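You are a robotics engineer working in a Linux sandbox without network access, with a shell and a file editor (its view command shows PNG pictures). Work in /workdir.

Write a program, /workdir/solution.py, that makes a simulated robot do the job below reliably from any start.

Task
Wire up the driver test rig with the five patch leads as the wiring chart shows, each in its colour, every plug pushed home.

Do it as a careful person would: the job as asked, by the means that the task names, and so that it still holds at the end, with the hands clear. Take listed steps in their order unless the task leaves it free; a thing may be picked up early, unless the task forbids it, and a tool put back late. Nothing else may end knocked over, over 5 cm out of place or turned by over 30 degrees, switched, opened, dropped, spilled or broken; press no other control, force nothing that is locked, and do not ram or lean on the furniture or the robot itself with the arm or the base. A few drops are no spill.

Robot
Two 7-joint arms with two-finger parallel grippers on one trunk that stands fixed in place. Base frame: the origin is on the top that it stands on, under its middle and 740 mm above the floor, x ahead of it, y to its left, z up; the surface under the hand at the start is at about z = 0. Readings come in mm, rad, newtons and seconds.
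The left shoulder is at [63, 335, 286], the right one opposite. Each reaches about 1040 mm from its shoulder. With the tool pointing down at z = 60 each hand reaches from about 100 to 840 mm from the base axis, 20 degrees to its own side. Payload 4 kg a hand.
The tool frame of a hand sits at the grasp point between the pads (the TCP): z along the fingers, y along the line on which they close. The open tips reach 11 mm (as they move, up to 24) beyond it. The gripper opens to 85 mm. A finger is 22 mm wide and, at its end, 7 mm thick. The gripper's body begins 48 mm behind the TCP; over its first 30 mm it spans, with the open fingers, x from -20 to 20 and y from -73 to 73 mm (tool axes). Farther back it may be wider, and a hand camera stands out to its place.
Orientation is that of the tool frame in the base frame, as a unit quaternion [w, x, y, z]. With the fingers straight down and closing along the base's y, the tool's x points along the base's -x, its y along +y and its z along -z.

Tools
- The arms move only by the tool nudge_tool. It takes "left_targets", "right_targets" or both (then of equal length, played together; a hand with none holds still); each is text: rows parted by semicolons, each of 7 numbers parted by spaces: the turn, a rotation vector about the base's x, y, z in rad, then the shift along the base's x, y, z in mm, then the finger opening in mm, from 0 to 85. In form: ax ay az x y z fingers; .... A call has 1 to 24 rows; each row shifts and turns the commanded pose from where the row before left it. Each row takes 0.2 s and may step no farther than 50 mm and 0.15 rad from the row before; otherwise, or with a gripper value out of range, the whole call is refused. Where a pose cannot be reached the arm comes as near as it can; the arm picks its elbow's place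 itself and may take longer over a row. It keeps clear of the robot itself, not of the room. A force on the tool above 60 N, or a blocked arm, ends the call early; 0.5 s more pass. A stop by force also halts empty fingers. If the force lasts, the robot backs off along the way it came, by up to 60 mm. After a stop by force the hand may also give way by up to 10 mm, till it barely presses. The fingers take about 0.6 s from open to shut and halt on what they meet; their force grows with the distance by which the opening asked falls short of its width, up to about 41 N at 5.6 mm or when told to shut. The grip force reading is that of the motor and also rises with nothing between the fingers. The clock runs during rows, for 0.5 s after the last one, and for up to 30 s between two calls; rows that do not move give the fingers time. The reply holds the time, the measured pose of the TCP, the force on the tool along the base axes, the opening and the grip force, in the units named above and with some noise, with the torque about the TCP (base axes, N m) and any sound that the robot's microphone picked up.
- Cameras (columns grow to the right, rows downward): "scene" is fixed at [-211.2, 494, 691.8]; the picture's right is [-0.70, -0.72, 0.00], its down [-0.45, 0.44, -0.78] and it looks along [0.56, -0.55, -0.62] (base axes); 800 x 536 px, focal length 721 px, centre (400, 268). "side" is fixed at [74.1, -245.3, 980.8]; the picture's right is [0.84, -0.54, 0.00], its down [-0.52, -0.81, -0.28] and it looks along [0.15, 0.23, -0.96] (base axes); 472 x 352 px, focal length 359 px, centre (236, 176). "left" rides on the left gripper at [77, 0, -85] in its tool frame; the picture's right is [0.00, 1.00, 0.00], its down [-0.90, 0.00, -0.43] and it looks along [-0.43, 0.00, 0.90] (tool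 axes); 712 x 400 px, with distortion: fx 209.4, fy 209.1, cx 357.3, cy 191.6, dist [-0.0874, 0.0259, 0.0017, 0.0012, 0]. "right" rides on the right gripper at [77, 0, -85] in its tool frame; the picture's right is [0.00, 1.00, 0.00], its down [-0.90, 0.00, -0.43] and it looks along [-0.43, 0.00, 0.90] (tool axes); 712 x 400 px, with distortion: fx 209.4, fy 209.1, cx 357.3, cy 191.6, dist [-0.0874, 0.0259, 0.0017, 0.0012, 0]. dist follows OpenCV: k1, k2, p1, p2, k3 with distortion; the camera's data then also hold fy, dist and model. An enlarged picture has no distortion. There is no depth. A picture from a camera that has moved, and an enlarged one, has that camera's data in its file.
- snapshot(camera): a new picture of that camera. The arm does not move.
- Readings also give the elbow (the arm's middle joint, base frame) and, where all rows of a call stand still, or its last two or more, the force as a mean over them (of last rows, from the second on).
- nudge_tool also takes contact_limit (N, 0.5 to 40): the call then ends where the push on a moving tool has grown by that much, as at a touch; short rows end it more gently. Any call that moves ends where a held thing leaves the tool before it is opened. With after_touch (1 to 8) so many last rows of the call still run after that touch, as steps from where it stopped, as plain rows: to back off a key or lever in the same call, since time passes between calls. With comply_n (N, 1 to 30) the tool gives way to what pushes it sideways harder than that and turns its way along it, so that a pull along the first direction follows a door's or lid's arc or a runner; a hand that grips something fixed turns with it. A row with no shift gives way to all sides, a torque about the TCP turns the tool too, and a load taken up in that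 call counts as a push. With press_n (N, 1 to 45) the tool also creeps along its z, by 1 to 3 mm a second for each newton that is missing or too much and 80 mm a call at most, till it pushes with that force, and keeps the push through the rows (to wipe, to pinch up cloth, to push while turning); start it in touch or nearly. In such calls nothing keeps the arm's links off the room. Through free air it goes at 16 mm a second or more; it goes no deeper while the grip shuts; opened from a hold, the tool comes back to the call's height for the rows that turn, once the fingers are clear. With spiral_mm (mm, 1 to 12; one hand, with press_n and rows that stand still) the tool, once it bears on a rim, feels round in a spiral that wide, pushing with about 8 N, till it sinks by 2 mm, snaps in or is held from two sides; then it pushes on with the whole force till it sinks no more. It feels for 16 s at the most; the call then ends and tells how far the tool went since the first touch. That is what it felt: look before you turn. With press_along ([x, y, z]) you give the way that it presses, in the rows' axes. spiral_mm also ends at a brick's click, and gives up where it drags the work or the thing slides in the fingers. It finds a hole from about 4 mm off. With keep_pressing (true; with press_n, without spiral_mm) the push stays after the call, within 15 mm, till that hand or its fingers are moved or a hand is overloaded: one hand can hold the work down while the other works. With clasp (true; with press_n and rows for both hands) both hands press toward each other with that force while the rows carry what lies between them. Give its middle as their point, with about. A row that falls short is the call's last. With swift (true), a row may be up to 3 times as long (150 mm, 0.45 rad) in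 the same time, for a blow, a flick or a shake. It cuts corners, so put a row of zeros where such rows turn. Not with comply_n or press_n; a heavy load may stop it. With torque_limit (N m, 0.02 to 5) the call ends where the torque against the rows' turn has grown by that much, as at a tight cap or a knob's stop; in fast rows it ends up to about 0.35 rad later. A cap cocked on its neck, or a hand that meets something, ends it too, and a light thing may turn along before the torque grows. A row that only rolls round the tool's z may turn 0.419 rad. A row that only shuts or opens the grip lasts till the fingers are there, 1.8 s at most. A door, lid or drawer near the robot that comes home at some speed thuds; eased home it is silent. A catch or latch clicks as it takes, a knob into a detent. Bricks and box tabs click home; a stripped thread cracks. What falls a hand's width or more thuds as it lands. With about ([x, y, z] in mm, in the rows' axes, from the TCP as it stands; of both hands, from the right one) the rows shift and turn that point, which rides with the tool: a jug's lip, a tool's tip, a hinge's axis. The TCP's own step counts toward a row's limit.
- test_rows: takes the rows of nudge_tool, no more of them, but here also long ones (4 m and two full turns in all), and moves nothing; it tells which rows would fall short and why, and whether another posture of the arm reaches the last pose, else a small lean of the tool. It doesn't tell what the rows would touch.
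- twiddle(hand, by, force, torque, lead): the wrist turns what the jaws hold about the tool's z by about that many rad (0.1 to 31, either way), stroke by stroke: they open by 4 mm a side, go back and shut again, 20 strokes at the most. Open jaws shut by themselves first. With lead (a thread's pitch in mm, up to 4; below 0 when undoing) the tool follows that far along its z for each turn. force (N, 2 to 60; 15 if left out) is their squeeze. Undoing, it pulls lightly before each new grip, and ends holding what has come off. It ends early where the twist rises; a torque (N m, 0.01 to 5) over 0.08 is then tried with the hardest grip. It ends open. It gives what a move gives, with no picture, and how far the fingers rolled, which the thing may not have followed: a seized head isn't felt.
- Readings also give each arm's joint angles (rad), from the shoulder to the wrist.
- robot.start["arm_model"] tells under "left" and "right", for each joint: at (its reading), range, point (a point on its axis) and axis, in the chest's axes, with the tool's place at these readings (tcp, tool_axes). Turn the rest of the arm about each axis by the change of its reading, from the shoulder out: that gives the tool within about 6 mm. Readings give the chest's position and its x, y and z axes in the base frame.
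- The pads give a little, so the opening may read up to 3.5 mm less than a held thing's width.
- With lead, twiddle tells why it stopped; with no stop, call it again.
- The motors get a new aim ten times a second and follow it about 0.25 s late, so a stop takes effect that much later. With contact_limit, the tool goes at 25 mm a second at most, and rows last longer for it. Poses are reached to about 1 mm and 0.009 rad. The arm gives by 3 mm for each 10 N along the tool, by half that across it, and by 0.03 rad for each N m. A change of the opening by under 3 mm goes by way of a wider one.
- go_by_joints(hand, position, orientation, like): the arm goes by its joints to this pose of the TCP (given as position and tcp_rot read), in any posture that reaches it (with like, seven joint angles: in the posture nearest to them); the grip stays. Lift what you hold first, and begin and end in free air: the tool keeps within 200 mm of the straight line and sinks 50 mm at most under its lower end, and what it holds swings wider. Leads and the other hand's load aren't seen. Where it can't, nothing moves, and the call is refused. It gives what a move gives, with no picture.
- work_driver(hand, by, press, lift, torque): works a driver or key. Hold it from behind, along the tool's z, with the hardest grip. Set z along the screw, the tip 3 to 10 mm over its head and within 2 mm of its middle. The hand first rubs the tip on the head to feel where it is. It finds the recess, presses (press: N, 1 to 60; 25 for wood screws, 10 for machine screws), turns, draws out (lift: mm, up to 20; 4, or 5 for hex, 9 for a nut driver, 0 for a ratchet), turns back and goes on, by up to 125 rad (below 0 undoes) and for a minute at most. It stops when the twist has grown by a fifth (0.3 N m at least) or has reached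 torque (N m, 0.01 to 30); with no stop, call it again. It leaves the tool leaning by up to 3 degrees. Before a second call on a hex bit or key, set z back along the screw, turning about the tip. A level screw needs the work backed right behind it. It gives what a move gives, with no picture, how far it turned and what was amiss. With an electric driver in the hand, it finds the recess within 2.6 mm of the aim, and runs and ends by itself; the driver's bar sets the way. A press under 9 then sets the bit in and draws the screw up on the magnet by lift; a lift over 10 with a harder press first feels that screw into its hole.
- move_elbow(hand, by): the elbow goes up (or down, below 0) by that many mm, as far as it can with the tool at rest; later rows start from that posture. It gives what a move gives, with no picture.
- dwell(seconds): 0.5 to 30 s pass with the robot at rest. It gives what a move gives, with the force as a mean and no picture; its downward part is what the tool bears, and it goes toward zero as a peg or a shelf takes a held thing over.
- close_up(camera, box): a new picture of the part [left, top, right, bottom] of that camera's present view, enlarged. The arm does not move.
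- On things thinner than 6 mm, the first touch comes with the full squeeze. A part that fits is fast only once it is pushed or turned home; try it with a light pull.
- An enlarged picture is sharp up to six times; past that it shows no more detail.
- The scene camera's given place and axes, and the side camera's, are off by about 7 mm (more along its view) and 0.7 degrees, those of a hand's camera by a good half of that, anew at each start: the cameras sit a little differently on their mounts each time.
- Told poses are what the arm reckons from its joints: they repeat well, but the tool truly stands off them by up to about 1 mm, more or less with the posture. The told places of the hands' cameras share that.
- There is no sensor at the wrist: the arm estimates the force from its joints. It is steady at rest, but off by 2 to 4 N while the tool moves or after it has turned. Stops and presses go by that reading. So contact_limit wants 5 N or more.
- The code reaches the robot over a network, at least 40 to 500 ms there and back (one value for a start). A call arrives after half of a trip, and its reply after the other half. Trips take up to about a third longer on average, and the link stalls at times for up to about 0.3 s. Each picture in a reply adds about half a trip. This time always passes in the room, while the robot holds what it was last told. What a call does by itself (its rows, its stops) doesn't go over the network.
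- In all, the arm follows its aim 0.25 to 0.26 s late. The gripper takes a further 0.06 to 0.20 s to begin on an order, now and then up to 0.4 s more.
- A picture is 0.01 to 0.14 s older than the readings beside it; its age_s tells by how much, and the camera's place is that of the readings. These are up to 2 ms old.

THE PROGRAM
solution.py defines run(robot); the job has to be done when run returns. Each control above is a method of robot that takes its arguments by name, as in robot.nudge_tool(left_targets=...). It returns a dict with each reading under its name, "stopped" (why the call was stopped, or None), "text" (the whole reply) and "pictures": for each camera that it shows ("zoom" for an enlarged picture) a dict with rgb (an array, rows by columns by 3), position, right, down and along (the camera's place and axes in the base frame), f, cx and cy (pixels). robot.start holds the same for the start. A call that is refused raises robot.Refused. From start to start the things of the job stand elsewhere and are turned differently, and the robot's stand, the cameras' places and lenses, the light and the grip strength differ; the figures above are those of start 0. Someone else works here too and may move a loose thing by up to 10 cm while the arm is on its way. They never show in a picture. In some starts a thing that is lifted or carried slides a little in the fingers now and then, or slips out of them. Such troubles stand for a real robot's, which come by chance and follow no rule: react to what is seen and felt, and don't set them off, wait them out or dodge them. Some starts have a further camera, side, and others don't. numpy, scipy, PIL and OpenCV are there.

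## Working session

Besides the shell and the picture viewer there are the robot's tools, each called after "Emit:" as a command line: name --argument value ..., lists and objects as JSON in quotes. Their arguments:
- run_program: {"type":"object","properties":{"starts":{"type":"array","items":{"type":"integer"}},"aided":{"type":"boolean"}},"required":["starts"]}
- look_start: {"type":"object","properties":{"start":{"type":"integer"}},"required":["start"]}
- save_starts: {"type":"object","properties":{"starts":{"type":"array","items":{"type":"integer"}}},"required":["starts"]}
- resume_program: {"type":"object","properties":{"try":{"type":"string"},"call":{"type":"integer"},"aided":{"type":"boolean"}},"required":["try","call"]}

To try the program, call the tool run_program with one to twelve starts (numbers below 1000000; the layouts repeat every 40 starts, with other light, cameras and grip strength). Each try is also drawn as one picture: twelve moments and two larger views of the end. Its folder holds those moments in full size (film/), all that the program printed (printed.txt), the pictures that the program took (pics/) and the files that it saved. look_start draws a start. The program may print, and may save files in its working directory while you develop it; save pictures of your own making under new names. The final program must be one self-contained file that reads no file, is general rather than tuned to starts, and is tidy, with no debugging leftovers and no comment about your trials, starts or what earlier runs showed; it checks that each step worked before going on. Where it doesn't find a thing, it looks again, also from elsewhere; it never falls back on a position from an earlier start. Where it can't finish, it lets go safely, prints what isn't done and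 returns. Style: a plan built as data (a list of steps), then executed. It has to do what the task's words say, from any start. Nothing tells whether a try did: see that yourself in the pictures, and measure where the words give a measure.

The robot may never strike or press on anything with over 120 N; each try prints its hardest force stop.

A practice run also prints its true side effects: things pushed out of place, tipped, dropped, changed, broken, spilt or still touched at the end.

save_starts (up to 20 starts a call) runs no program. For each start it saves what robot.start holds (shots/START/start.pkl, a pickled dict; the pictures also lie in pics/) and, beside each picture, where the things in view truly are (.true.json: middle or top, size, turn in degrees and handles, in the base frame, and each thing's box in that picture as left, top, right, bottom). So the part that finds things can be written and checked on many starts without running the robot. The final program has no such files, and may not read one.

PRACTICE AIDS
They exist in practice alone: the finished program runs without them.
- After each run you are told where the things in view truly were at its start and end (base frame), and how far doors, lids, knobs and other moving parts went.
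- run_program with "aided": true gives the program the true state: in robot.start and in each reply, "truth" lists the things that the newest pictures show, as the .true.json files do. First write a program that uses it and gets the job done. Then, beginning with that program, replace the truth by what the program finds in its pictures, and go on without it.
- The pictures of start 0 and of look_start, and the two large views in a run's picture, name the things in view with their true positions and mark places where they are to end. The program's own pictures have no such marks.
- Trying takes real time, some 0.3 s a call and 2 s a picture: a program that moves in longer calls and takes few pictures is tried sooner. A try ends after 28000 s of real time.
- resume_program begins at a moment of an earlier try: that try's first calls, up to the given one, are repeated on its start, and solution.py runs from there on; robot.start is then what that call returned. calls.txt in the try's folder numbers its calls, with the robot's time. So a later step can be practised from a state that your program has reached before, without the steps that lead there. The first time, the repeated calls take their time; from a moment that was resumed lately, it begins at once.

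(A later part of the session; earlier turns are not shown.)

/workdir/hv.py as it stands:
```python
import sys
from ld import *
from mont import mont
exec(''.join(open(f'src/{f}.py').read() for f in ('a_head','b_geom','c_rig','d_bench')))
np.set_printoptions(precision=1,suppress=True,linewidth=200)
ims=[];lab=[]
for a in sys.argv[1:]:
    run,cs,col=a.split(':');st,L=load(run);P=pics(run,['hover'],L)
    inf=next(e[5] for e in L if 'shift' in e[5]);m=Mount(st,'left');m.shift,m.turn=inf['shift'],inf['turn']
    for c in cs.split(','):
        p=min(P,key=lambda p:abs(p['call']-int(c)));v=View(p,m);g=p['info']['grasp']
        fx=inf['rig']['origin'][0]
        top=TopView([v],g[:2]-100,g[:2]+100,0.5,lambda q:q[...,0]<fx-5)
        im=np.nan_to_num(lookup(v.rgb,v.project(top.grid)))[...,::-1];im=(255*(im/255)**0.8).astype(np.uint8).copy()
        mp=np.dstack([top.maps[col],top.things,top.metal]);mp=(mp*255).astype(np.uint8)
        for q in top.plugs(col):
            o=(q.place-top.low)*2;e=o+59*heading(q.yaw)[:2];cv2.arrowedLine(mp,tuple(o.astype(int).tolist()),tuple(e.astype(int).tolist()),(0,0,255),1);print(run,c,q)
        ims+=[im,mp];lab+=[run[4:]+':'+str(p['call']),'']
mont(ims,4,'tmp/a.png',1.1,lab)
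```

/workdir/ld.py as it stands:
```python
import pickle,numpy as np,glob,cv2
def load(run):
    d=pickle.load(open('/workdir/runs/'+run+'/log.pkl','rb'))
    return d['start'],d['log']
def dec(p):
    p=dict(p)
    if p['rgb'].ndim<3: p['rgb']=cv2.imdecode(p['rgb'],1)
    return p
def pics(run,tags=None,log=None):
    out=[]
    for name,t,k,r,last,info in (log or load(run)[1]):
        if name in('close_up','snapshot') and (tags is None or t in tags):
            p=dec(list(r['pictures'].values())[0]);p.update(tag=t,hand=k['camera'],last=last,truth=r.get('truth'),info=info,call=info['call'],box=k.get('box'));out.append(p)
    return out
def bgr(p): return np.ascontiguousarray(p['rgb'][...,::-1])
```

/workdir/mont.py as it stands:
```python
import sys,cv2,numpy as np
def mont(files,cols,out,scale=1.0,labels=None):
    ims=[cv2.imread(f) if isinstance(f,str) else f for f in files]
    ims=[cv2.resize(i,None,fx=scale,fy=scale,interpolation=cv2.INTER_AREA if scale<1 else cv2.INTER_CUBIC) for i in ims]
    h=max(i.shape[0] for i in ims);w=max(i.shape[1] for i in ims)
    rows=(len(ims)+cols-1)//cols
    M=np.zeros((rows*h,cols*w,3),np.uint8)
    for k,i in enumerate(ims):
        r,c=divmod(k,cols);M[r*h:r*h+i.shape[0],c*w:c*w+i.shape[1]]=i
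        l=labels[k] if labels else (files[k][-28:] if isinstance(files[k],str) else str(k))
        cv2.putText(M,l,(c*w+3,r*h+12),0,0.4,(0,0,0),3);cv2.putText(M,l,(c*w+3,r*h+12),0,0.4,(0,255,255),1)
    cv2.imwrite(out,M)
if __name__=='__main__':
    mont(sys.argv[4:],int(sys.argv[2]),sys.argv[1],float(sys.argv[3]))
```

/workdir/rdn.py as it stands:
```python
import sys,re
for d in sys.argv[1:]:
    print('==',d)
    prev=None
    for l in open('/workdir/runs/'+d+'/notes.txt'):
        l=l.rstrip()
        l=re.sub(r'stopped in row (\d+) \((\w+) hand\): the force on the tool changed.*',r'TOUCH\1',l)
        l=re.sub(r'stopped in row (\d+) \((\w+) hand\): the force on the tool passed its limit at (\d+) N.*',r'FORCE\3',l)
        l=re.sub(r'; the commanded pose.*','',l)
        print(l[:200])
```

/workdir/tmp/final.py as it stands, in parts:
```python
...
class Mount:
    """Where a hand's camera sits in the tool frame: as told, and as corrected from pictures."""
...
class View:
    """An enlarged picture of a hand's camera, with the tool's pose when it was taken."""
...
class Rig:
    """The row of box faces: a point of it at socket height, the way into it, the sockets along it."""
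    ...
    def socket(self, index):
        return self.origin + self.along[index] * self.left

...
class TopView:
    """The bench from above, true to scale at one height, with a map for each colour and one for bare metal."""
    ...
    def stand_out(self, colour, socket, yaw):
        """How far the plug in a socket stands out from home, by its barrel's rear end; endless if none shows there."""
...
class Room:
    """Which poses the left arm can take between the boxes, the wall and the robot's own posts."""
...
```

Emit:
run_program --starts '[36,37,38,39,1,2,4,5,9,34,30,33]' --aided true

```text
start 36: the program ran to its end; ended at 468 s after 261 calls; force stops 0; side effects: none; picture: runs/015_start36/film.png
truly, at the start (base frame, mm): red patch lead middle [224.0, 151.0, 2.0]; red banana plug middle [162.0, 233.0, 6.0], turned 15.0 degrees; red banana plug middle [202.0, 244.0, 6.0], turned 15.0 degrees; yellow patch lead middle [344.0, -12.0, 4.0]; yellow banana plug middle [331.0, 103.0, 6.0], turned -7.0 degrees; yellow banana plug middle [376.0, 97.0, 6.0], turned -1.0 degrees; black patch lead middle [253.0, -273.0, 2.0]; black banana plug middle [229.0, -161.0, 6.0], turned 1.0 degrees; black banana plug middle [271.0, -160.0, 6.0], turned 1.0 degrees; blue patch lead middle [327.0, 10.0, 3.0]; blue banana plug middle [250.0, 93.0, 6.0], turned 29.0 degrees; blue banana plug middle [285.0, 117.0, 6.0], turned 34.0 degrees; green patch lead middle [389.0, -242.0, 2.0]; green banana plug middle [332.0, -143.0, 6.0], turned 19.0 degrees; green banana plug middle [372.0, -129.0, 6.0], turned 19.0 degrees; wiring chart middle [649.0, -10.0, 133.0], turned -90.0 degrees
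truly, at the end (base frame, mm): red patch lead middle [356.0, 230.0, 34.0]; red banana plug middle [422.0, 151.0, 36.0], turned 90.0 degrees; red banana plug middle [422.0, 281.0, 36.0], turned 90.0 degrees; yellow patch lead middle [327.0, 129.0, 20.0]; yellow banana plug middle [422.0, 24.0, 36.0], turned -90.0 degrees; yellow banana plug middle [422.0, 229.0, 36.0], turned 90.0 degrees; black patch lead middle [326.0, 36.0, 19.0]; black banana plug middle [422.0, -25.0, 36.0], turned -90.0 degrees; black banana plug middle [422.0, 99.0, 36.0], turned -89.0 degrees; blue patch lead middle [319.0, -132.0, 16.0]; blue banana plug middle [422.0, -79.0, 36.0], turned 91.0 degrees; blue banana plug middle [423.0, -203.0, 36.0], turned 90.0 degrees; green patch lead middle [318.0, -185.0, 25.0]; green banana plug middle [422.0, -255.0, 36.0], turned -89.0 degrees; green banana plug middle [423.0, -128.0, 36.0], turned 90.0 degrees; wiring chart middle [649.0, -10.0, 133.0], turned -90.0 degrees
The blue lead: the fingers landed on something.
10 []
All five leads are wired.

start 37: the program ran to its end; ended at 502 s after 253 calls; force stops 0; side effects: none; picture: runs/015_start37/film.png
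truly, at the start (base frame, mm): red patch lead middle [221.0, 145.0, 2.0]; red banana plug middle [143.0, 229.0, 6.0], turned 33.0 degrees; red banana plug middle [178.0, 251.0, 6.0], turned 33.0 degrees; yellow patch lead middle [132.0, -169.0, 2.0]; yellow banana plug middle [135.0, -55.0, 6.0], turned -12.0 degrees; yellow banana plug middle [176.0, -64.0, 6.0], turned -12.0 degrees; black patch lead middle [236.0, -417.0, 2.0]; black banana plug middle [269.0, -307.0, 6.0], turned -28.0 degrees; black banana plug middle [306.0, -327.0, 6.0], turned -28.0 degrees; blue patch lead middle [366.0, 7.0, 2.0]; blue banana plug middle [371.0, 121.0, 6.0], turned -13.0 degrees; blue banana plug middle [412.0, 112.0, 6.0], turned -13.0 degrees; green patch lead middle [390.0, -296.0, 2.0]; green banana plug middle [326.0, -201.0, 6.0], turned 24.0 degrees; green banana plug middle [364.0, -184.0, 6.0], turned 24.0 degrees; wiring chart middle [649.0, -60.0, 133.0], turned -90.0 degrees
truly, at the end (base frame, mm): red patch lead middle [339.0, 191.0, 29.0]; red banana plug middle [422.0, 101.0, 36.0], turned -91.0 degrees; red banana plug middle [422.0, 231.0, 36.0], turned -92.0 degrees; yellow patch lead middle [342.0, 76.0, 21.0]; yellow banana plug middle [423.0, -26.0, 36.0], turned -90.0 degrees; yellow banana plug middle [422.0, 179.0, 36.0], turned -90.0 degrees; black patch lead middle [327.0, -16.0, 18.0]; black banana plug middle [423.0, -75.0, 36.0], turned -90.0 degrees; black banana plug middle [422.0, 49.0, 36.0], turned -89.0 degrees; blue patch lead middle [382.0, -180.0, 18.0]; blue banana plug middle [423.0, -253.0, 36.0], turned -91.0 degrees; blue banana plug middle [422.0, -129.0, 36.0], turned -89.0 degrees; green patch lead middle [328.0,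 -243.0, 16.0]; green banana plug middle [423.0, -305.0, 36.0], turned -90.0 degrees; green banana plug middle [423.0, -178.0, 36.0], turned -90.0 degrees; wiring chart middle [649.0, -60.0, 133.0], turned -90.0 degrees
10 []
All five leads are wired.

start 38: the program ran to its end; ended at 495 s after 238 calls; force stops 0; side effects: none; picture: runs/015_start38/film.png
truly, at the start (base frame, mm): red patch lead middle [246.0, 160.0, 2.0]; red banana plug middle [211.0, 269.0, 6.0], turned 7.0 degrees; red banana plug middle [253.0, 275.0, 6.0], turned 7.0 degrees; yellow patch lead middle [229.0, -93.0, 2.0]; yellow banana plug middle [165.0, 2.0, 6.0], turned 24.0 degrees; yellow banana plug middle [203.0, 19.0, 6.0], turned 24.0 degrees; black patch lead middle [400.0, -341.0, 2.0]; black banana plug middle [340.0, -243.0, 6.0], turned 21.0 degrees; black banana plug middle [379.0, -228.0, 6.0], turned 21.0 degrees; blue patch lead middle [358.0, 195.0, 2.0]; blue banana plug middle [344.0, 309.0, 6.0], turned -4.0 degrees; blue banana plug middle [386.0, 306.0, 6.0], turned -4.0 degrees; green patch lead middle [359.0, -117.0, 2.0]; green banana plug middle [300.0, -19.0, 6.0], turned 20.0 degrees; green banana plug middle [340.0, -4.0, 6.0], turned 20.0 degrees; wiring chart middle [641.0, 42.0, 133.0], turned -90.0 degrees
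truly, at the end (base frame, mm): red patch lead middle [354.0, 269.0, 15.0]; red banana plug middle [422.0, 331.0, 36.0], turned -89.0 degrees; red banana plug middle [422.0, 201.0, 36.0], turned -91.0 degrees; yellow patch lead middle [326.0, 175.0, 18.0]; yellow banana plug middle [422.0, 279.0, 36.0], turned -90.0 degrees; yellow banana plug middle [422.0, 74.0, 36.0], turned -90.0 degrees; black patch lead middle [327.0, 86.0, 17.0]; black banana plug middle [422.0, 25.0, 36.0], turned -90.0 degrees; black banana plug middle [422.0, 149.0, 36.0], turned -90.0 degrees; blue patch lead middle [326.0, -93.0, 18.0]; blue banana plug middle [422.0, -153.0, 36.0], turned -90.0 degrees; blue banana plug middle [422.0, -29.0, 36.0], turned -90.0 degrees; green patch lead middle [386.0, -121.0, 14.0]; green banana plug middle [422.0, -205.0, 36.0], turned -91.0 degrees; green banana plug middle [422.0, -78.0, 36.0], turned -91.0 degrees; wiring chart middle [641.0, 42.0, 133.0], turned -90.0 degrees
10 []
All five leads are wired.

start 39: the program ran to its end; ended at 429 s after 247 calls; force stops 0; side effects: none; picture: runs/015_start39/film.png
truly, at the start (base frame, mm): red patch lead middle [241.0, 224.0, 2.0]; red banana plug middle [262.0, 337.0, 6.0], turned -21.0 degrees; red banana plug middle [301.0, 322.0, 6.0], turned -21.0 degrees; yellow patch lead middle [272.0, -108.0, 2.0]; yellow banana plug middle [204.0, -16.0, 6.0], turned 26.0 degrees; yellow banana plug middle [241.0, 2.0, 6.0], turned 26.0 degrees; black patch lead middle [308.0, -402.0, 3.0]; black banana plug middle [285.0, -289.0, 6.0], turned 1.0 degrees; black banana plug middle [328.0, -289.0, 6.0], turned -1.0 degrees; blue patch lead middle [316.0, 70.0, 2.0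]; blue banana plug middle [308.0, 184.0, 6.0], turned -6.0 degrees; blue banana plug middle [350.0, 179.0, 6.0], turned -6.0 degrees; green patch lead middle [345.0, -261.0, 2.0]; green banana plug middle [344.0, -147.0, 6.0], turned -10.0 degrees; green banana plug middle [386.0, -154.0, 6.0], turned -10.0 degrees; wiring chart middle [649.0, -10.0, 133.0], turned -90.0 degrees
truly, at the end (base frame, mm): red patch lead middle [316.0, 212.0, 16.0]; red banana plug middle [422.0, 281.0, 36.0], turned -90.0 degrees; red banana plug middle [422.0, 151.0, 36.0], turned -89.0 degrees; yellow patch lead middle [343.0, 126.0, 19.0]; yellow banana plug middle [422.0, 24.0, 36.0], turned -90.0 degrees; yellow banana plug middle [422.0, 229.0, 36.0], turned -90.0 degrees; black patch lead middle [383.0, 53.0, 21.0]; black banana plug middle [423.0, -25.0, 36.0], turned -90.0 degrees; black banana plug middle [422.0, 99.0, 36.0], turned -91.0 degrees; blue patch lead middle [316.0, -146.0, 29.0]; blue banana plug middle [422.0, -79.0, 36.0], turned -90.0 degrees; blue banana plug middle [421.0, -203.0, 36.0], turned -88.0 degrees; green patch lead middle [330.0, -182.0, 35.0]; green banana plug middle [423.0, -128.0, 36.0], turned -90.0 degrees; green banana plug middle [422.0, -255.0, 36.0], turned 91.0 degrees; wiring chart middle [649.0, -10.0, 133.0], turned -90.0 degrees
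The green lead: the arm was stopped on its way.
10 []
All five leads are wired.

start 1: the program ran to its end; ended at 531 s after 258 calls; force stops 0; side effects: none; picture: runs/015_start1/film.png
truly, at the start (base frame, mm): red patch lead middle [146.0, -4.0, 2.0]; red banana plug middle [133.0, 110.0, 6.0], turned -4.0 degrees; red banana plug middle [175.0, 107.0, 6.0], turned -4.0 degrees; yellow patch lead middle [176.0, -127.0, 3.0]; yellow banana plug middle [159.0, -14.0, 6.0], turned -9.0 degrees; yellow banana plug middle [204.0, -15.0, 6.0], turned -3.0 degrees; black patch lead middle [283.0, -485.0, 2.0]; black banana plug middle [332.0, -381.0, 6.0], turned -36.0 degrees; black banana plug middle [366.0, -406.0, 6.0], turned -36.0 degrees; blue patch lead middle [342.0, -43.0, 2.0]; blue banana plug middle [320.0, 41.0, 6.0], turned 18.0 degrees; blue banana plug middle [360.0, 54.0, 6.0], turned 18.0 degrees; green patch lead middle [303.0, -207.0, 2.0]; green banana plug middle [338.0, -98.0, 6.0], turned -29.0 degrees; green banana plug middle [374.0, -117.0, 6.0], turned -28.0 degrees; wiring chart middle [649.0, -110.0, 133.0], turned -90.0 degrees
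truly, at the end (base frame, mm): red patch lead middle [328.0, 116.0, 19.0]; red banana plug middle [422.0, 51.0, 36.0], turned -89.0 degrees; red banana plug middle [422.0, 181.0, 36.0], turned -89.0 degrees; yellow patch lead middle [326.0, 27.0, 16.0]; yellow banana plug middle [422.0, 129.0, 36.0], turned -89.0 degrees; yellow banana plug middle [422.0, -76.0, 36.0], turned -89.0 degrees; black patch lead middle [317.0, -55.0, 18.0]; black banana plug middle [422.0, -1.0, 36.0], turned 90.0 degrees; black banana plug middle [423.0, -125.0, 36.0], turned -90.0 degrees; blue patch lead middle [342.0, -235.0, 28.0]; blue banana plug middle [423.0, -303.0, 36.0], turned -90.0 degrees; blue banana plug middle [423.0, -179.0, 36.0], turned 90.0 degrees; green patch lead middle [325.0, -290.0, 19.0]; green banana plug middle [422.0, -355.0, 36.0], turned -89.0 degrees; green banana plug middle [423.0, -228.0, 36.0], turned -90.0 degrees; wiring chart middle [649.0, -110.0, 133.0], turned -90.0 degrees
10 []
All five leads are wired.

start 2: the program ran to its end; ended at 473 s after 257 calls; force stops 0; side effects: none; picture: runs/015_start2/film.png
truly, at the start (base frame, mm): red patch lead middle [160.0, 173.0, 2.0]; red banana plug middle [130.0, 284.0, 6.0], turned 5.0 degrees; red banana plug middle [172.0, 287.0, 6.0], turned 5.0 degrees; yellow patch lead middle [230.0, -140.0, 2.0]; yellow banana plug middle [220.0, -26.0, 6.0], turned -6.0 degrees; yellow banana plug middle [262.0, -30.0, 6.0], turned -6.0 degrees; black patch lead middle [321.0, -394.0, 2.0]; black banana plug middle [335.0, -280.0, 6.0], turned -18.0 degrees; black banana plug middle [375.0, -293.0, 6.0], turned -18.0 degrees; blue patch lead middle [361.0, 172.0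, 2.0]; blue banana plug middle [297.0, 268.0, 6.0], turned 23.0 degrees; blue banana plug middle [336.0, 284.0, 6.0], turned 23.0 degrees; green patch lead middle [291.0, -246.0, 2.0]; green banana plug middle [312.0, -134.0, 6.0], turned -21.0 degrees; green banana plug middle [352.0, -149.0, 6.0], turned -21.0 degrees; wiring chart middle [649.0, -10.0, 133.0], turned -90.0 degrees
truly, at the end (base frame, mm): red patch lead middle [317.0, 214.0, 17.0]; red banana plug middle [422.0, 281.0, 36.0], turned -90.0 degrees; red banana plug middle [422.0, 151.0, 36.0], turned 89.0 degrees; yellow patch lead middle [358.0, 140.0, 22.0]; yellow banana plug middle [422.0, 24.0, 36.0], turned -89.0 degrees; yellow banana plug middle [422.0, 229.0, 36.0], turned 90.0 degrees; black patch lead middle [316.0, 35.0, 15.0]; black banana plug middle [422.0, 99.0, 36.0], turned -88.0 degrees; black banana plug middle [422.0, -25.0, 36.0], turned -90.0 degrees; blue patch lead middle [389.0, -123.0, 28.0]; blue banana plug middle [422.0, -203.0, 36.0], turned -89.0 degrees; blue banana plug middle [423.0, -79.0, 36.0], turned -89.0 degrees; green patch lead middle [331.0, -172.0, 30.0]; green banana plug middle [423.0, -255.0, 36.0], turned -90.0 degrees; green banana plug middle [423.0, -128.0, 36.0], turned 90.0 degrees; wiring chart middle [649.0, -10.0, 133.0], turned -90.0 degrees
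10 []
All five leads are wired.

start 4: the program ran to its end; ended at 639 s after 336 calls; force stops 0; side effects: none; picture: runs/015_start4/film.png
truly, at the start (base frame, mm): red patch lead middle [216.0, 220.0, 2.0]; red banana plug middle [172.0, 326.0, 6.0], turned 12.0 degrees; red banana plug middle [213.0, 335.0, 6.0], turned 12.0 degrees; yellow patch lead middle [254.0, -47.0, 2.0]; yellow banana plug middle [227.0, 65.0, 6.0], turned 3.0 degrees; yellow banana plug middle [269.0, 67.0, 6.0], turned 3.0 degrees; black patch lead middle [303.0, -314.0, 2.0]; black banana plug middle [238.0, -219.0, 6.0], turned 24.0 degrees; black banana plug middle [277.0, -202.0, 6.0], turned 23.0 degrees; blue patch lead middle [398.0, 119.0, 2.0]; blue banana plug middle [351.0, 224.0, 6.0], turned 14.0 degrees; blue banana plug middle [391.0, 234.0, 6.0], turned 14.0 degrees; green patch lead middle [337.0, -202.0, 2.0]; green banana plug middle [337.0, -88.0, 6.0], turned -10.0 degrees; green banana plug middle [378.0, -95.0, 6.0], turned -10.0 degrees; wiring chart middle [649.0, -10.0, 133.0], turned -90.0 degrees
truly, at the end (base frame, mm): red patch lead middle [317.0, 214.0, 18.0]; red banana plug middle [422.0, 281.0, 36.0], turned -91.0 degrees; red banana plug middle [422.0, 151.0, 36.0], turned 90.0 degrees; yellow patch lead middle [348.0, 140.0, 24.0]; yellow banana plug middle [422.0, 24.0, 36.0], turned -90.0 degrees; yellow banana plug middle [422.0, 229.0, 36.0], turned 90.0 degrees; black patch lead middle [315.0, 37.0, 20.0]; black banana plug middle [423.0, -25.0, 36.0], turned 90.0 degrees; black banana plug middle [422.0, 99.0, 36.0], turned 90.0 degrees; blue patch lead middle [376.0, -122.0, 14.0]; blue banana plug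 middle [422.0, -203.0, 36.0], turned -89.0 degrees; blue banana plug middle [423.0, -79.0, 36.0], turned -91.0 degrees; green patch lead middle [386.0, -172.0, 15.0]; green banana plug middle [423.0, -255.0, 36.0], turned -89.0 degrees; green banana plug middle [422.0, -128.0, 36.0], turned -91.0 degrees; wiring chart middle [649.0, -10.0, 133.0], turned -90.0 degrees
The black lead: the fingers did not close on the plug alone.
The black lead: the fingers did not close on the plug alone.
The black lead: the fingers did not close on the plug alone.
The black lead: the fingers did not close on the plug alone.
10 ['pop']
All five leads are wired.

start 5: the program ran to its end; ended at 477 s after 243 calls; force stops 0; side effects: none; picture: runs/015_start5/film.png
truly, at the start (base frame, mm): red patch lead middle [198.0, 112.0, 2.0]; red banana plug middle [223.0, 224.0, 6.0], turned -23.0 degrees; red banana plug middle [262.0, 208.0, 6.0], turned -23.0 degrees; yellow patch lead middle [205.0, -213.0, 2.0]; yellow banana plug middle [167.0, -105.0, 6.0], turned 9.0 degrees; yellow banana plug middle [209.0, -98.0, 6.0], turned 9.0 degrees; black patch lead middle [251.0, -424.0, 2.0]; black banana plug middle [229.0, -312.0, 6.0], turned 1.0 degrees; black banana plug middle [271.0, -311.0, 6.0], turned 1.0 degrees; blue patch lead middle [370.0, 77.0, 2.0]; blue banana plug middle [332.0, 185.0, 6.0], turned 9.0 degrees; blue banana plug middle [373.0, 192.0, 6.0], turned 9.0 degrees; green patch lead middle [307.0, -329.0, 2.0]; green banana plug middle [289.0, -215.0, 6.0], turned -2.0 degrees; green banana plug middle [331.0, -217.0, 6.0], turned -2.0 degrees; wiring chart middle [649.0, -110.0, 133.0], turned -90.0 degrees
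truly, at the end (base frame, mm): red patch lead middle [316.0, 112.0, 16.0]; red banana plug middle [422.0, 181.0, 36.0], turned -90.0 degrees; red banana plug middle [422.0, 51.0, 36.0], turned -89.0 degrees; yellow patch lead middle [325.0, 25.0, 18.0]; yellow banana plug middle [422.0, 129.0, 36.0], turned -87.0 degrees; yellow banana plug middle [422.0, -76.0, 36.0], turned -90.0 degrees; black patch lead middle [316.0, -55.0, 16.0]; black banana plug middle [422.0, -1.0, 36.0], turned -90.0 degrees; black banana plug middle [422.0, -125.0, 36.0], turned -90.0 degrees; blue patch lead middle [317.0, -236.0, 22.0]; blue banana plug middle [422.0, -303.0, 36.0], turned -90.0 degrees; blue banana plug middle [422.0, -179.0, 36.0], turned 89.0 degrees; green patch lead middle [319.0, -286.0, 25.0]; green banana plug middle [422.0, -355.0, 36.0], turned -90.0 degrees; green banana plug middle [422.0, -228.0, 36.0], turned 90.0 degrees; wiring chart middle [649.0, -110.0, 133.0], turned -90.0 degrees
10 []
All five leads are wired.

start 9: the program ran to its end; ended at 462 s after 251 calls; force stops 0; side effects: none; picture: runs/015_start9/film.png
truly, at the start (base frame, mm): red patch lead middle [230.0, 280.0, 2.0]; red banana plug middle [156.0, 368.0, 6.0], turned 29.0 degrees; red banana plug middle [193.0, 388.0, 6.0], turned 29.0 degrees; yellow patch lead middle [215.0, -1.0, 2.0]; yellow banana plug middle [222.0, 116.0, 6.0], turned -29.0 degrees; yellow banana plug middle [258.0, 95.0, 6.0], turned -29.0 degrees; black patch lead middle [122.0, -115.0, 2.0]; black banana plug middle [150.0, -3.0, 6.0], turned -25.0 degrees; black banana plug middle [188.0, -21.0, 6.0], turned -24.0 degrees; blue patch lead middle [398.0, 194.0, 2.0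]; blue banana plug middle [345.0, 295.0, 6.0], turned 20.0 degrees; blue banana plug middle [385.0, 309.0, 6.0], turned 20.0 degrees; green patch lead middle [342.0, -163.0, 2.0]; green banana plug middle [332.0, -49.0, 6.0], turned -6.0 degrees; green banana plug middle [374.0, -53.0, 6.0], turned -6.0 degrees; wiring chart middle [641.0, 31.0, 133.0], turned -90.0 degrees
truly, at the end (base frame, mm): red patch lead middle [346.0, 253.0, 33.0]; red banana plug middle [422.0, 331.0, 36.0], turned 89.0 degrees; red banana plug middle [422.0, 201.0, 36.0], turned 91.0 degrees; yellow patch lead middle [343.0, 178.0, 21.0]; yellow banana plug middle [422.0, 74.0, 36.0], turned -90.0 degrees; yellow banana plug middle [422.0, 279.0, 36.0], turned -90.0 degrees; black patch lead middle [316.0, 84.0, 17.0]; black banana plug middle [422.0, 149.0, 36.0], turned -89.0 degrees; black banana plug middle [422.0, 25.0, 36.0], turned -90.0 degrees; blue patch lead middle [382.0, -82.0, 18.0]; blue banana plug middle [423.0, -153.0, 36.0], turned -90.0 degrees; blue banana plug middle [422.0, -29.0, 36.0], turned -88.0 degrees; green patch lead middle [328.0, -144.0, 16.0]; green banana plug middle [423.0, -205.0, 36.0], turned -90.0 degrees; green banana plug middle [423.0, -78.0, 36.0], turned -90.0 degrees; wiring chart middle [641.0, 31.0, 133.0], turned -90.0 degrees
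10 []
All five leads are wired.

start 34: the program ran to its end; ended at 493 s after 263 calls; force stops 0; side effects: none; picture: runs/015_start34/film.png
truly, at the start (base frame, mm): red patch lead middle [162.0, 155.0, 2.0]; red banana plug middle [196.0, 265.0, 6.0], turned -28.0 degrees; red banana plug middle [233.0, 245.0, 6.0], turned -28.0 degrees; yellow patch lead middle [247.0, -51.0, 2.0]; yellow banana plug middle [185.0, 44.0, 6.0], turned 25.0 degrees; yellow banana plug middle [198.0, 49.0, 6.0], turned 37.0 degrees; black patch lead middle [278.0, -257.0, 2.0]; black banana plug middle [232.0, -152.0, 6.0], turned 13.0 degrees; black banana plug middle [272.0, -143.0, 6.0], turned 14.0 degrees; blue patch lead middle [300.0, 38.0, 2.0]; blue banana plug middle [336.0, 146.0, 6.0], turned -30.0 degrees; blue banana plug middle [373.0, 126.0, 6.0], turned -30.0 degrees; green patch lead middle [394.0, -232.0, 2.0]; green banana plug middle [335.0, -135.0, 6.0], turned 24.0 degrees; green banana plug middle [373.0, -118.0, 6.0], turned 24.0 degrees; wiring chart middle [649.0, -10.0, 133.0], turned -90.0 degrees
truly, at the end (base frame, mm): red patch lead middle [318.0, 205.0, 24.0]; red banana plug middle [422.0, 281.0, 36.0], turned -90.0 degrees; red banana plug middle [422.0, 151.0, 36.0], turned -90.0 degrees; yellow patch lead middle [338.0, 126.0, 29.0]; yellow banana plug middle [422.0, 229.0, 36.0], turned 91.0 degrees; yellow banana plug middle [422.0, 24.0, 36.0], turned -91.0 degrees; black patch lead middle [316.0, 35.0, 16.0]; black banana plug middle [422.0, 99.0, 36.0], turned -90.0 degrees; black banana plug middle [422.0, -25.0, 36.0], turned -90.0 degrees; blue patch lead middle [314.0, -141.0, 24.0]; blue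 banana plug middle [422.0, -79.0, 36.0], turned -90.0 degrees; blue banana plug middle [422.0, -203.0, 36.0], turned -91.0 degrees; green patch lead middle [327.0, -192.0, 18.0]; green banana plug middle [423.0, -255.0, 36.0], turned -90.0 degrees; green banana plug middle [422.0, -128.0, 36.0], turned -90.0 degrees; wiring chart middle [649.0, -10.0, 133.0], turned -90.0 degrees
10 []
All five leads are wired.

start 30: the program ran to its end; ended at 432 s after 247 calls; force stops 0; side effects: none; picture: runs/015_start30/film.png
truly, at the start (base frame, mm): red patch lead middle [200.0, 65.0, 2.0]; red banana plug middle [131.0, 157.0, 6.0], turned 26.0 degrees; red banana plug middle [169.0, 175.0, 6.0], turned 26.0 degrees; yellow patch lead middle [319.0, -120.0, 3.0]; yellow banana plug middle [335.0, -16.0, 6.0], turned -3.0 degrees; yellow banana plug middle [377.0, -18.0, 6.0], turned -3.0 degrees; black patch lead middle [237.0, -385.0, 2.0]; black banana plug middle [212.0, -273.0, 6.0], turned 2.0 degrees; black banana plug middle [254.0, -271.0, 6.0], turned 2.0 degrees; blue patch lead middle [353.0, -5.0, 2.0]; blue banana plug middle [362.0, 88.0, 6.0], turned 11.0 degrees; blue banana plug middle [404.0, 96.0, 6.0], turned 11.0 degrees; green patch lead middle [315.0, -239.0, 2.0]; green banana plug middle [340.0, -125.0, 6.0], turned -28.0 degrees; green banana plug middle [377.0, -145.0, 6.0], turned -28.0 degrees; wiring chart middle [649.0, -110.0, 133.0], turned -90.0 degrees
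truly, at the end (base frame, mm): red patch lead middle [378.0, 121.0, 14.0]; red banana plug middle [422.0, 51.0, 36.0], turned -91.0 degrees; red banana plug middle [422.0, 181.0, 36.0], turned -89.0 degrees; yellow patch lead middle [377.0, 28.0, 15.0]; yellow banana plug middle [423.0, -76.0, 36.0], turned -90.0 degrees; yellow banana plug middle [422.0, 129.0, 36.0], turned -89.0 degrees; black patch lead middle [326.0, -65.0, 18.0]; black banana plug middle [422.0, -125.0, 36.0], turned -89.0 degrees; black banana plug middle [422.0, -1.0, 36.0], turned -90.0 degrees; blue patch lead middle [325.0, -213.0, 20.0]; blue banana plug middle [423.0, -179.0, 36.0], turned -90.0 degrees; blue banana plug middle [423.0, -303.0, 36.0], turned -89.0 degrees; green patch lead middle [317.0, -300.0, 16.0]; green banana plug middle [423.0, -228.0, 36.0], turned -90.0 degrees; green banana plug middle [423.0, -355.0, 36.0], turned -90.0 degrees; wiring chart middle [649.0, -110.0, 133.0], turned -90.0 degrees
10 []
All five leads are wired.

start 33: the program ran to its end; ended at 490 s after 246 calls; force stops 0; side effects: none; picture: runs/015_start33/film.png
truly, at the start (base frame, mm): red patch lead middle [200.0, 133.0, 2.0]; red banana plug middle [138.0, 230.0, 6.0], turned 22.0 degrees; red banana plug middle [177.0, 246.0, 6.0], turned 22.0 degrees; yellow patch lead middle [167.0, -73.0, 2.0]; yellow banana plug middle [181.0, 40.0, 6.0], turned -18.0 degrees; yellow banana plug middle [221.0, 28.0, 6.0], turned -18.0 degrees; black patch lead middle [271.0, -276.0, 2.0]; black banana plug middle [236.0, -167.0, 6.0], turned 7.0 degrees; black banana plug middle [278.0, -162.0, 6.0], turned 7.0 degrees; blue patch lead middle [398.0, 134.0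, 2.0]; blue banana plug middle [344.0, 233.0, 6.0], turned 22.0 degrees; blue banana plug middle [383.0, 249.0, 6.0], turned 22.0 degrees; green patch lead middle [327.0, -164.0, 2.0]; green banana plug middle [291.0, -56.0, 6.0], turned 8.0 degrees; green banana plug middle [332.0, -50.0, 6.0], turned 8.0 degrees; wiring chart middle [650.0, -25.0, 133.0], turned -90.0 degrees
truly, at the end (base frame, mm): red patch lead middle [334.0, 228.0, 20.0]; red banana plug middle [422.0, 151.0, 36.0], turned -90.0 degrees; red banana plug middle [422.0, 281.0, 36.0], turned -102.0 degrees; yellow patch lead middle [326.0, 125.0, 17.0]; yellow banana plug middle [422.0, 229.0, 36.0], turned -89.0 degrees; yellow banana plug middle [422.0, 24.0, 36.0], turned -90.0 degrees; black patch lead middle [327.0, 35.0, 16.0]; black banana plug middle [422.0, -25.0, 36.0], turned -90.0 degrees; black banana plug middle [422.0, 99.0, 36.0], turned -90.0 degrees; blue patch lead middle [382.0, -131.0, 19.0]; blue banana plug middle [423.0, -203.0, 36.0], turned -90.0 degrees; blue banana plug middle [423.0, -79.0, 36.0], turned -90.0 degrees; green patch lead middle [328.0, -191.0, 17.0]; green banana plug middle [423.0, -255.0, 36.0], turned -90.0 degrees; green banana plug middle [423.0, -128.0, 36.0], turned -90.0 degrees; wiring chart middle [650.0, -25.0, 133.0], turned -90.0 degrees
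10 []
All five leads are wired.
```

```bash
cd /workdir; python3 rdn.py 015_start39 | grep -A9 "choose blue" | cut -c1-150; python3 rdn.py 015_start4 | grep -A14 "choose black" | cut -c1-150 | head -70; grep -h " push 2[07] " runs/015*/notes.txt | wc -l;  grep -h " enter " runs/015*/notes.txt | awk '{print $6, ($10>3.5)}' | sort | uniq -c
```

```text
21 t26 choose blue [[[307.5 184.8] 83.3 1.39] [[349.2 179.9] 83.3 1.38]] 0.36
23 t31 grasp (plug blue [349.5 179.8] 83.3 1.49) cost 0.00 firm True
26 t36 grip [348.4 170.3 25.8 83.3 3. 0. ] 24 gap 11.2
26 t36 landing 8 [0.00 [ 174.7 -126. ]] hang [ 244.7 -126. 400. 0. 3. 0. ]
29 t45 held [-0.9 0.2 -0.6] 0.70
31 t50 enter 8 rise 1.00 roll 0.00 depth 6.99 [-4.4 0.8 2.4] gap 11.2 tilt 3.59
32 t52 push 14 depth 16.5 [-8.6 2.1 1.4] snap False gap 11.2
33 t53 push 15 depth 16.6 [-16.7 3.9 4.5] None False gap 11.2
41 t63 choose blue [[[ 167.9 -113. ] 123.9 1.40]] 0.90
43 t69 grasp (plug blue [ 167.2 -110.9] 123.3 1.50) cost 0.30 firm True
46 t74 grip [ 172.5 -118.9 25.8 123.3 3. 0. ] 32 gap 11.2
49 t81 held [-1.9 0.2 0. ] 0.74
51 t85 enter 6 rise 1.00 roll 0.00 depth 7.75 [-5.4 1.6 -2.1] gap 11.2 tilt 3.00
52 t87 push 14 depth 16.8 [-9.9 -0.2 2.7] snap False gap 11.2
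53 t89 push 15 depth 16.8 [-14. 2. 4.1] None False gap 11.2
61 t98 choose red [[[301.4 324.3] 68.8 1.27] [[261.6 339.4] 71.2 1.27]] 1.33
63 t102 grasp (plug red [300.5 321.6] 68.8 1.44) cost 0.00 firm True
66 t107 grip [299.9 311.4 28. 68.8 3. 8. ] 20 gap 11.2
21 t27 choose black [[[ 239.9 -220.8] 114.5 1.22] [[ 278.2 -203.4] 113.3 1.21]] 0.49
23 t34 grasp (plug black [ 275.1 -201.7] 113.3 1.16) cost 1.28 firm True
26 t39 grip [ 278.9 -210.5 25.8 113.3 3. 0. ] 32 gap 11.2
26 t39 landing 5 [0.34 [295. 152.2]] hang [365. 152.4 400. 0. -10. 0. ]
30 t50 held [-1.9 0.5 3.2] 0.67
32 t54 enter 5 rise 1.00 roll 0.00 depth 6.67 [-5.7 0.8 1.8] gap 11.2 tilt 3.00
33 t56 lever 7.59 [-4.1 -0.4 -2. ] gap 11.2
34 t57 levered 8.49 [-4.2 0.1 -2.5] gap 11.2
35 t59 push 14 depth 14.9 [-12.9 3. 2. ] snap False gap 11.2
36 t60 push 15 depth 15.6 [-17.3 1.3 2.5] None False gap 11.2
45 t71 choose black [[[256. 101.2] 95.5 1.19]] 1.26
47 t77 grasp (plug black [255.3 102.7] 96.3 1.27) cost 0.92 firm True
50 t87 grip [256.3 93.2 25.8 96.3 3. 0. ] 32 gap 15.1
50 t87 TROUBLE the fingers did not close on the plug alone
57 t96 choose black [[[253.9 101.4] 93.9 1.24]] 3.31
59 t102 grasp (plug black [253.1 102.7] 93.3 1.34) cost 0.58 firm True
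62 t112 grip [253.7 93.1 25.8 93.3 3. 0. ] 32 gap 15.1
62 t112 TROUBLE the fingers did not close on the plug alone
69 t121 choose black [[[252. 101.8] 91.8 1.21]] 5.36
71 t127 grasp (plug black [251.4 103.3] 91.8 1.31) cost 0.72 firm True
74 t137 grip [251.7 93.7 25.8 91.8 3. 0. ] 32 gap 15.1
74 t137 TROUBLE the fingers did not close on the plug alone
81 t146 choose black [[[250.2 101.1] 90.0 1.23]] 7.31
83 t152 grasp (plug black [249.5 103.1] 90.6 1.36) cost 0.77 firm True
86 t162 grip [249.6 93.5 25.8 90.6 3. 0. ] 24 gap 15.1
86 t162 TROUBLE the fingers did not close on the plug alone
93 t171 choose black [[[247.8 102.1] 90.0 1.23]] 9.50
97 t180 grip [412.2 -25.2 56.2 0.1 3. 0. ] 26 gap 11.2
97 t180 PULL 5
98 t183 landing None [0.37 [295. 152.2]] hang [365. 152.4 400. 0. -10. 0. ]
99 t188 put down [334.3 -7.7 27.8 0.5 3. 0. ]
107 t200 choose black [[[303.6 143.5] 67.3 1.26] [[352.2 -6. ] -29.4 1.18]] 0.32
109 t205 grasp (plug black [302.6 144.1] 66.7 1.40) cost 0.02 firm True
112 t210 grip [298.8 135.2 25.8 66.7 3. 0. ] 24 gap 11.2
112 t210 landing 5 [0.34 [295. 152.2]] hang [365. 152.4 400. 0. -10. 0. ]
115 t219 held [-0.2 0.2 0.2] 0.68
117 t224 enter 5 rise 1.00 roll 0.00 depth 7.21 [-5.2 -0.4 -3.8] gap 11.2 tilt 3.04
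118 t226 push 14 depth 16.7 [-9.7 1.4 1.8] snap False gap 11.2
119 t227 push 15 depth 16.7 [-15.3 3.1 3. ] None False gap 11.2
127 t237 choose black [[[309.3 118.2] 83.3 1.30]] 0.39
129 t242 grasp (plug black [308.3 119.4] 83.3 1.35) cost 0.07 firm True
132 t248 grip [307.2 109.9 25.8 83.3 3. 0. ] 24 gap 11.6
135 t253 held [-0.4 0.2 0. ] 0.64
137 t258 enter 3 rise 1.00 roll 0.00 depth 6.26 [-4.7 0.3 0.7] gap 11.6 tilt 3.06
138 t260 push 14 depth 17.2 [-12.3 0.1 3.8] snap False gap 11.6
139 t261 push 15 depth 17.2 [-16. -0.1 1.5] None False gap 11.6
148 t272 choose green [[[337.8 -89.1] 78.8 1.44] [[379.1 -97.2] 78.8 1.37]] 0.33
150 t277 grasp (plug green [336.4 -87.4] 79.4 1.50) cost 0.93 firm True
153 t282 grip [334.1 -99.8 25.8 79.4 3. 0. ] 32 gap 11.2
153 t282 landing 9 [0.00 [ 195.7 -188. ]] hang [ 265.7 -187.8 400. 0. 3. 0. ]
156 t291 held [-0.1 0.5 0. ] 0.69
158 t296 enter 9 rise 1.00 roll 0.00 depth 8.00 [-4.6 -0.9 -1.1] gap 11.2 tilt 3.08
159 t298 push 14 depth 16.0 [-8.4 5.7 1.4] snap False gap 11.2
160 t299 push 15 depth 16.1 [-15. 7.4 3.6] None False gap 11.2
1
    121 1.00 1
```

```bash
cd /workdir; python3 - <<'E'
from ld import *
st,L=load('015_start39')
prev=None
for e in L:
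    t=e[3].get('truth')
    if not t: continue
    t=t['things'] if isinstance(t,dict) else t
    x=[(x['centre'],x['yaw'],x['tilt']) for x in t if x['name']=='blue banana plug' and abs(x['centre'][1]+203)<6 and x['centre'][0]>400]
    if x and x[0][0]!=prev: print(e[5]['call'],x,e[4]['left_position'],e[4]['left_force'],e[3].get('heard'));prev=x[0][0]
print(t[1])
E
python3 hv.py 015_start4:47,83,23,129:black; python3 rdn.py 015_start39 | grep -A24 "choose green" | cut -c1-150 | head -50
```

```text
31 [([413.0, -203.0, 36.0], -89.0, 90)] [403.5, -202.7, 55.1] [-4.4, 0.8, 2.4] None
32 [([423.0, -203.0, 36.0], -90.0, 90)] [413.2, -203.0, 55.3] [-8.6, 2.1, 1.4] snap
198 [([422.0, -202.0, 38.0], -110.0, 84)] [308.0, -160.8, 183.8] [6.0, 2.0, -10.5] None
200 [([421.0, -203.0, 36.0], -91.0, 90)] [289.0, -228.8, 32.5] [0.6, 3.3, 0.0] None
{'name': 'red banana plug', 'centre': [422.0, 281.0, 36.0], 'size': [12.0, 12.0, 59.0], 'yaw': -90.0, 'tilt': 90, 'foot_top_z': [28.0, 44.0]}
015_start4 47 Piece(kind='plug', colour='black', place=array([255.2, 103.1]), yaw=np.float64(96.69999999999999), score=1.272213339805603)
015_start4 83 Piece(kind='plug', colour='black', place=array([249.5, 103. ]), yaw=np.float64(90.0), score=1.358973503112793)
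015_start4 23 Piece(kind='plug', colour='black', place=array([ 236.9, -218.3]), yaw=np.float64(115.5), score=1.3326818943023682)
015_start4 23 Piece(kind='plug', colour='black', place=array([ 274.9, -201.4]), yaw=np.float64(113.30000000000001), score=1.1977920532226562)
015_start4 129 Piece(kind='plug', colour='black', place=array([308.2, 119.3]), yaw=np.float64(83.30000000000001), score=1.355292558670044)
192 t333 choose green [[[ 343.2 -147.7] 78.8 1.41] [[ 384.5 -154.9] 78.8 1.37]] 0.35
194 t338 grasp (plug green [ 344. -146.3] 80.0 1.50) cost 0.04 firm True
197 t343 grip [ 342.4 -155.8 25.8 80. 3. 0. ] 24 gap 11.2
197 t343 landing 9 [0.00 [ 194.7 -186. ]] hang [ 264.7 -186. 400. 0. 3. 0. ]
198 t347 stopped stopped in row 14 (left hand): the arm was blocked
198 t347 holding the arm was stopped on its way 11.2 [ 308. -160.8 183.8 29.3 6.6 8.4]
199 t348 put down [ 294. -226.8 27.8 50. 3. 0. ]
200 t352 TROUBLE the arm was stopped on its way
207 t359 choose green [[[ 296.8 -219.3] 87.3 1.35] [[ 387.4 -163.5] 32.1 1.32]] 0.57
209 t363 grasp (plug green [ 387.8 -162.4] 35.7 1.48) cost 0.03 firm True
212 t368 grip [ 380. -168. 25.8 35.7 3. 0. ] 24 gap 10.8
212 t368 landing 9 [0.00 [ 174.7 -186. ]] hang [ 244.7 -186. 400. 0. 3. 0. ]
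215 t377 held [-0.5 0.2 2. ] 0.68
217 t381 enter 9 rise 1.00 roll 0.00 depth 5.87 [-4.3 0.6 -0.4] gap 11.2 tilt 3.00
218 t383 push 14 depth 16.8 [-10. 2. 0.3] snap False gap 11.2
219 t385 push 15 depth 16.9 [-15.3 4.8 4.3] None False gap 11.2
227 t394 choose green [[[ 202.4 -192. ] 115.1 1.43]] 0.46
229 t400 grasp (plug green [ 202.5 -190.8] 114.9 1.50) cost 0.00 firm True
232 t406 grip [ 206.5 -199.5 25.8 114.9 3. 0. ] 24 gap 11.2
235 t412 held [-1. 0. 0.] 0.73
237 t417 enter 7 rise 1.00 roll 0.00 depth 5.96 [-3.3 -1. -2.8] gap 11.2 tilt 3.15
238 t419 push 14 depth 16.8 [-13.1 1.3 3. ] snap False gap 11.2
239 t420 push 15 depth 16.7 [-16.7 2.5 2.1] None False gap 11.2
```

View /workdir/tmp/a.png

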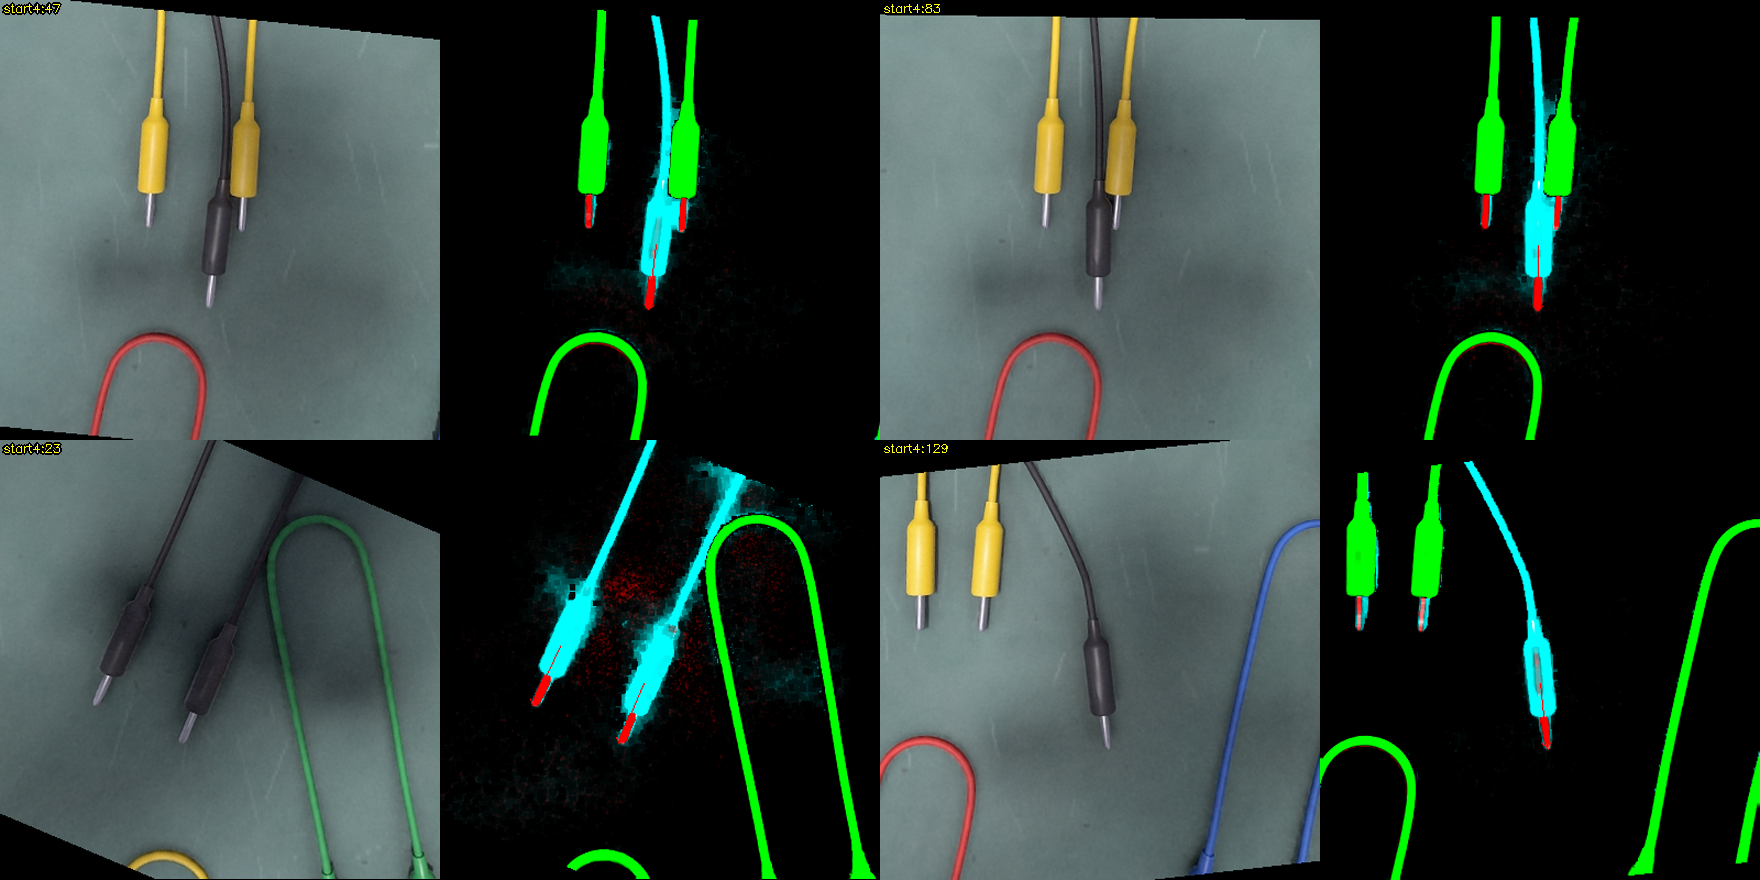

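```bash
cd /workdir; cat ld.py; cat > so.py <<'E'
import sys
from ld import *
exec(open('tmp/final.py').read())
np.set_printoptions(precision=1,suppress=True,linewidth=200)
CH="red,yellow,red,black,yellow,black,blue,green,blue,green".split(',')
allr=[]
for run in sys.argv[1:]:
    st,L=load(run);P=pics(run,['over'],L)
    print(run)
    first={}
    for a,b in zip(P[::2],P[1::2]):
        inf=a['info'];m=Mount(st,'left');m.shift,m.turn=inf['shift'],inf['turn'];rig=Rig(**inf['rig'])
        mid=rig.origin[:2];room=Room(None,rig)
        seats=TopView([View(a,m),View(b,m)],mid-(150,320),mid+(0,320),0.7,room.on_bench,rig.origin[2])
        o=np.array([seats.stand_out(CH[i],rig.socket(i),rig.yaw) if i in inf['filled'] else np.nan for i in range(10)])
        print(a['call'],' '.join('%5.1f'%x if x==x else '     ' for x in o))
E
python3 so.py 015_start39 015_start4 015_start9
```

```text
import pickle,numpy as np,glob,cv2
def load(run):
    d=pickle.load(open('/workdir/runs/'+run+'/log.pkl','rb'))
    return d['start'],d['log']
def dec(p):
    p=dict(p)
    if p['rgb'].ndim<3: p['rgb']=cv2.imdecode(p['rgb'],1)
    return p
def pics(run,tags=None,log=None):
    out=[]
    for name,t,k,r,last,info in (log or load(run)[1]):
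        if name in('close_up','snapshot') and (tags is None or t in tags):
            p=dec(list(r['pictures'].values())[0]);p.update(tag=t,hand=k['camera'],last=last,truth=r.get('truth'),info=info,call=info['call'],box=k.get('box'));out.append(p)
    return out
def bgr(p): return np.ascontiguousarray(p['rgb'][...,::-1])
015_start39
20                                                            
40                                                   1.0      
60                                       2.0         1.0      
80               1.0                     2.0         1.5      
102   1.0         1.0                     2.0         1.0      
122   0.5         0.0         1.5         2.0         0.5      
146   0.0   2.0   1.0         1.5         2.0         1.5      
167   1.0   1.0   1.0         2.5   7.0   3.5         1.0      
191   1.0   1.0   1.0  -1.5   3.0  13.0   3.0         1.0      
206   0.0   1.0   1.0  -1.5   1.5   5.0   1.5         2.0      
226   0.5   1.0   0.5  -1.5   5.0   7.0   2.0         2.0   2.0
246   0.5   1.5   0.5  -1.5   2.0  12.0   2.5   0.0   3.0   1.0
015_start4
20                                                            
44                                -1.0                        
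56                                 2.0                        
68                                 1.5                        
80                                 0.5                        
92                                14.0                        
106                                                            
126                                10.5                        
147                     0.5        -1.0                        
167                    -1.0         6.5                     0.5
190                    -2.0         4.5        -1.5         1.0
210                     1.5         8.0        -1.5   0.5   0.5
233                    -2.5        10.5   9.5  -1.5   0.0   0.5
254                    -1.5   0.5   4.0   2.5  -0.5   0.5   1.5
278         0.0         1.0   1.5   1.5   2.5  -1.0   0.5   1.0
292        -1.5        -2.5   0.5   5.0   3.0  -1.0   0.0   0.5
312        -1.0  -1.5  -1.0   1.0  -1.0  10.0  -1.5   0.0   1.0
335  -1.0   0.5  -1.0  -2.5   2.0  -1.5   2.5  -1.5   0.0   1.5
015_start9
20                                                            
40                                                        -0.5
62                                             1.5         0.5
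82                                             0.5   0.0   0.5
106                                       1.5   2.5  -1.0  -0.5
126                           3.0         2.5   2.0  -0.5   0.0
148         0.0               1.5         3.5   2.5  -0.5   0.0
163        -0.5               2.0         2.5   1.5  -0.5   0.0
185        -0.5  -1.0         2.5         2.5   1.5  -0.5   0.0
209  -0.5   0.0  -1.5         1.0         2.5   3.0  -0.5   0.5
229   0.0   0.0  -1.0         2.0   8.5   3.5   1.5  -0.5   0.5
250  -0.5  -0.5  -1.5  -2.0   0.5   3.5   3.5   2.0  -0.5   0.0
```

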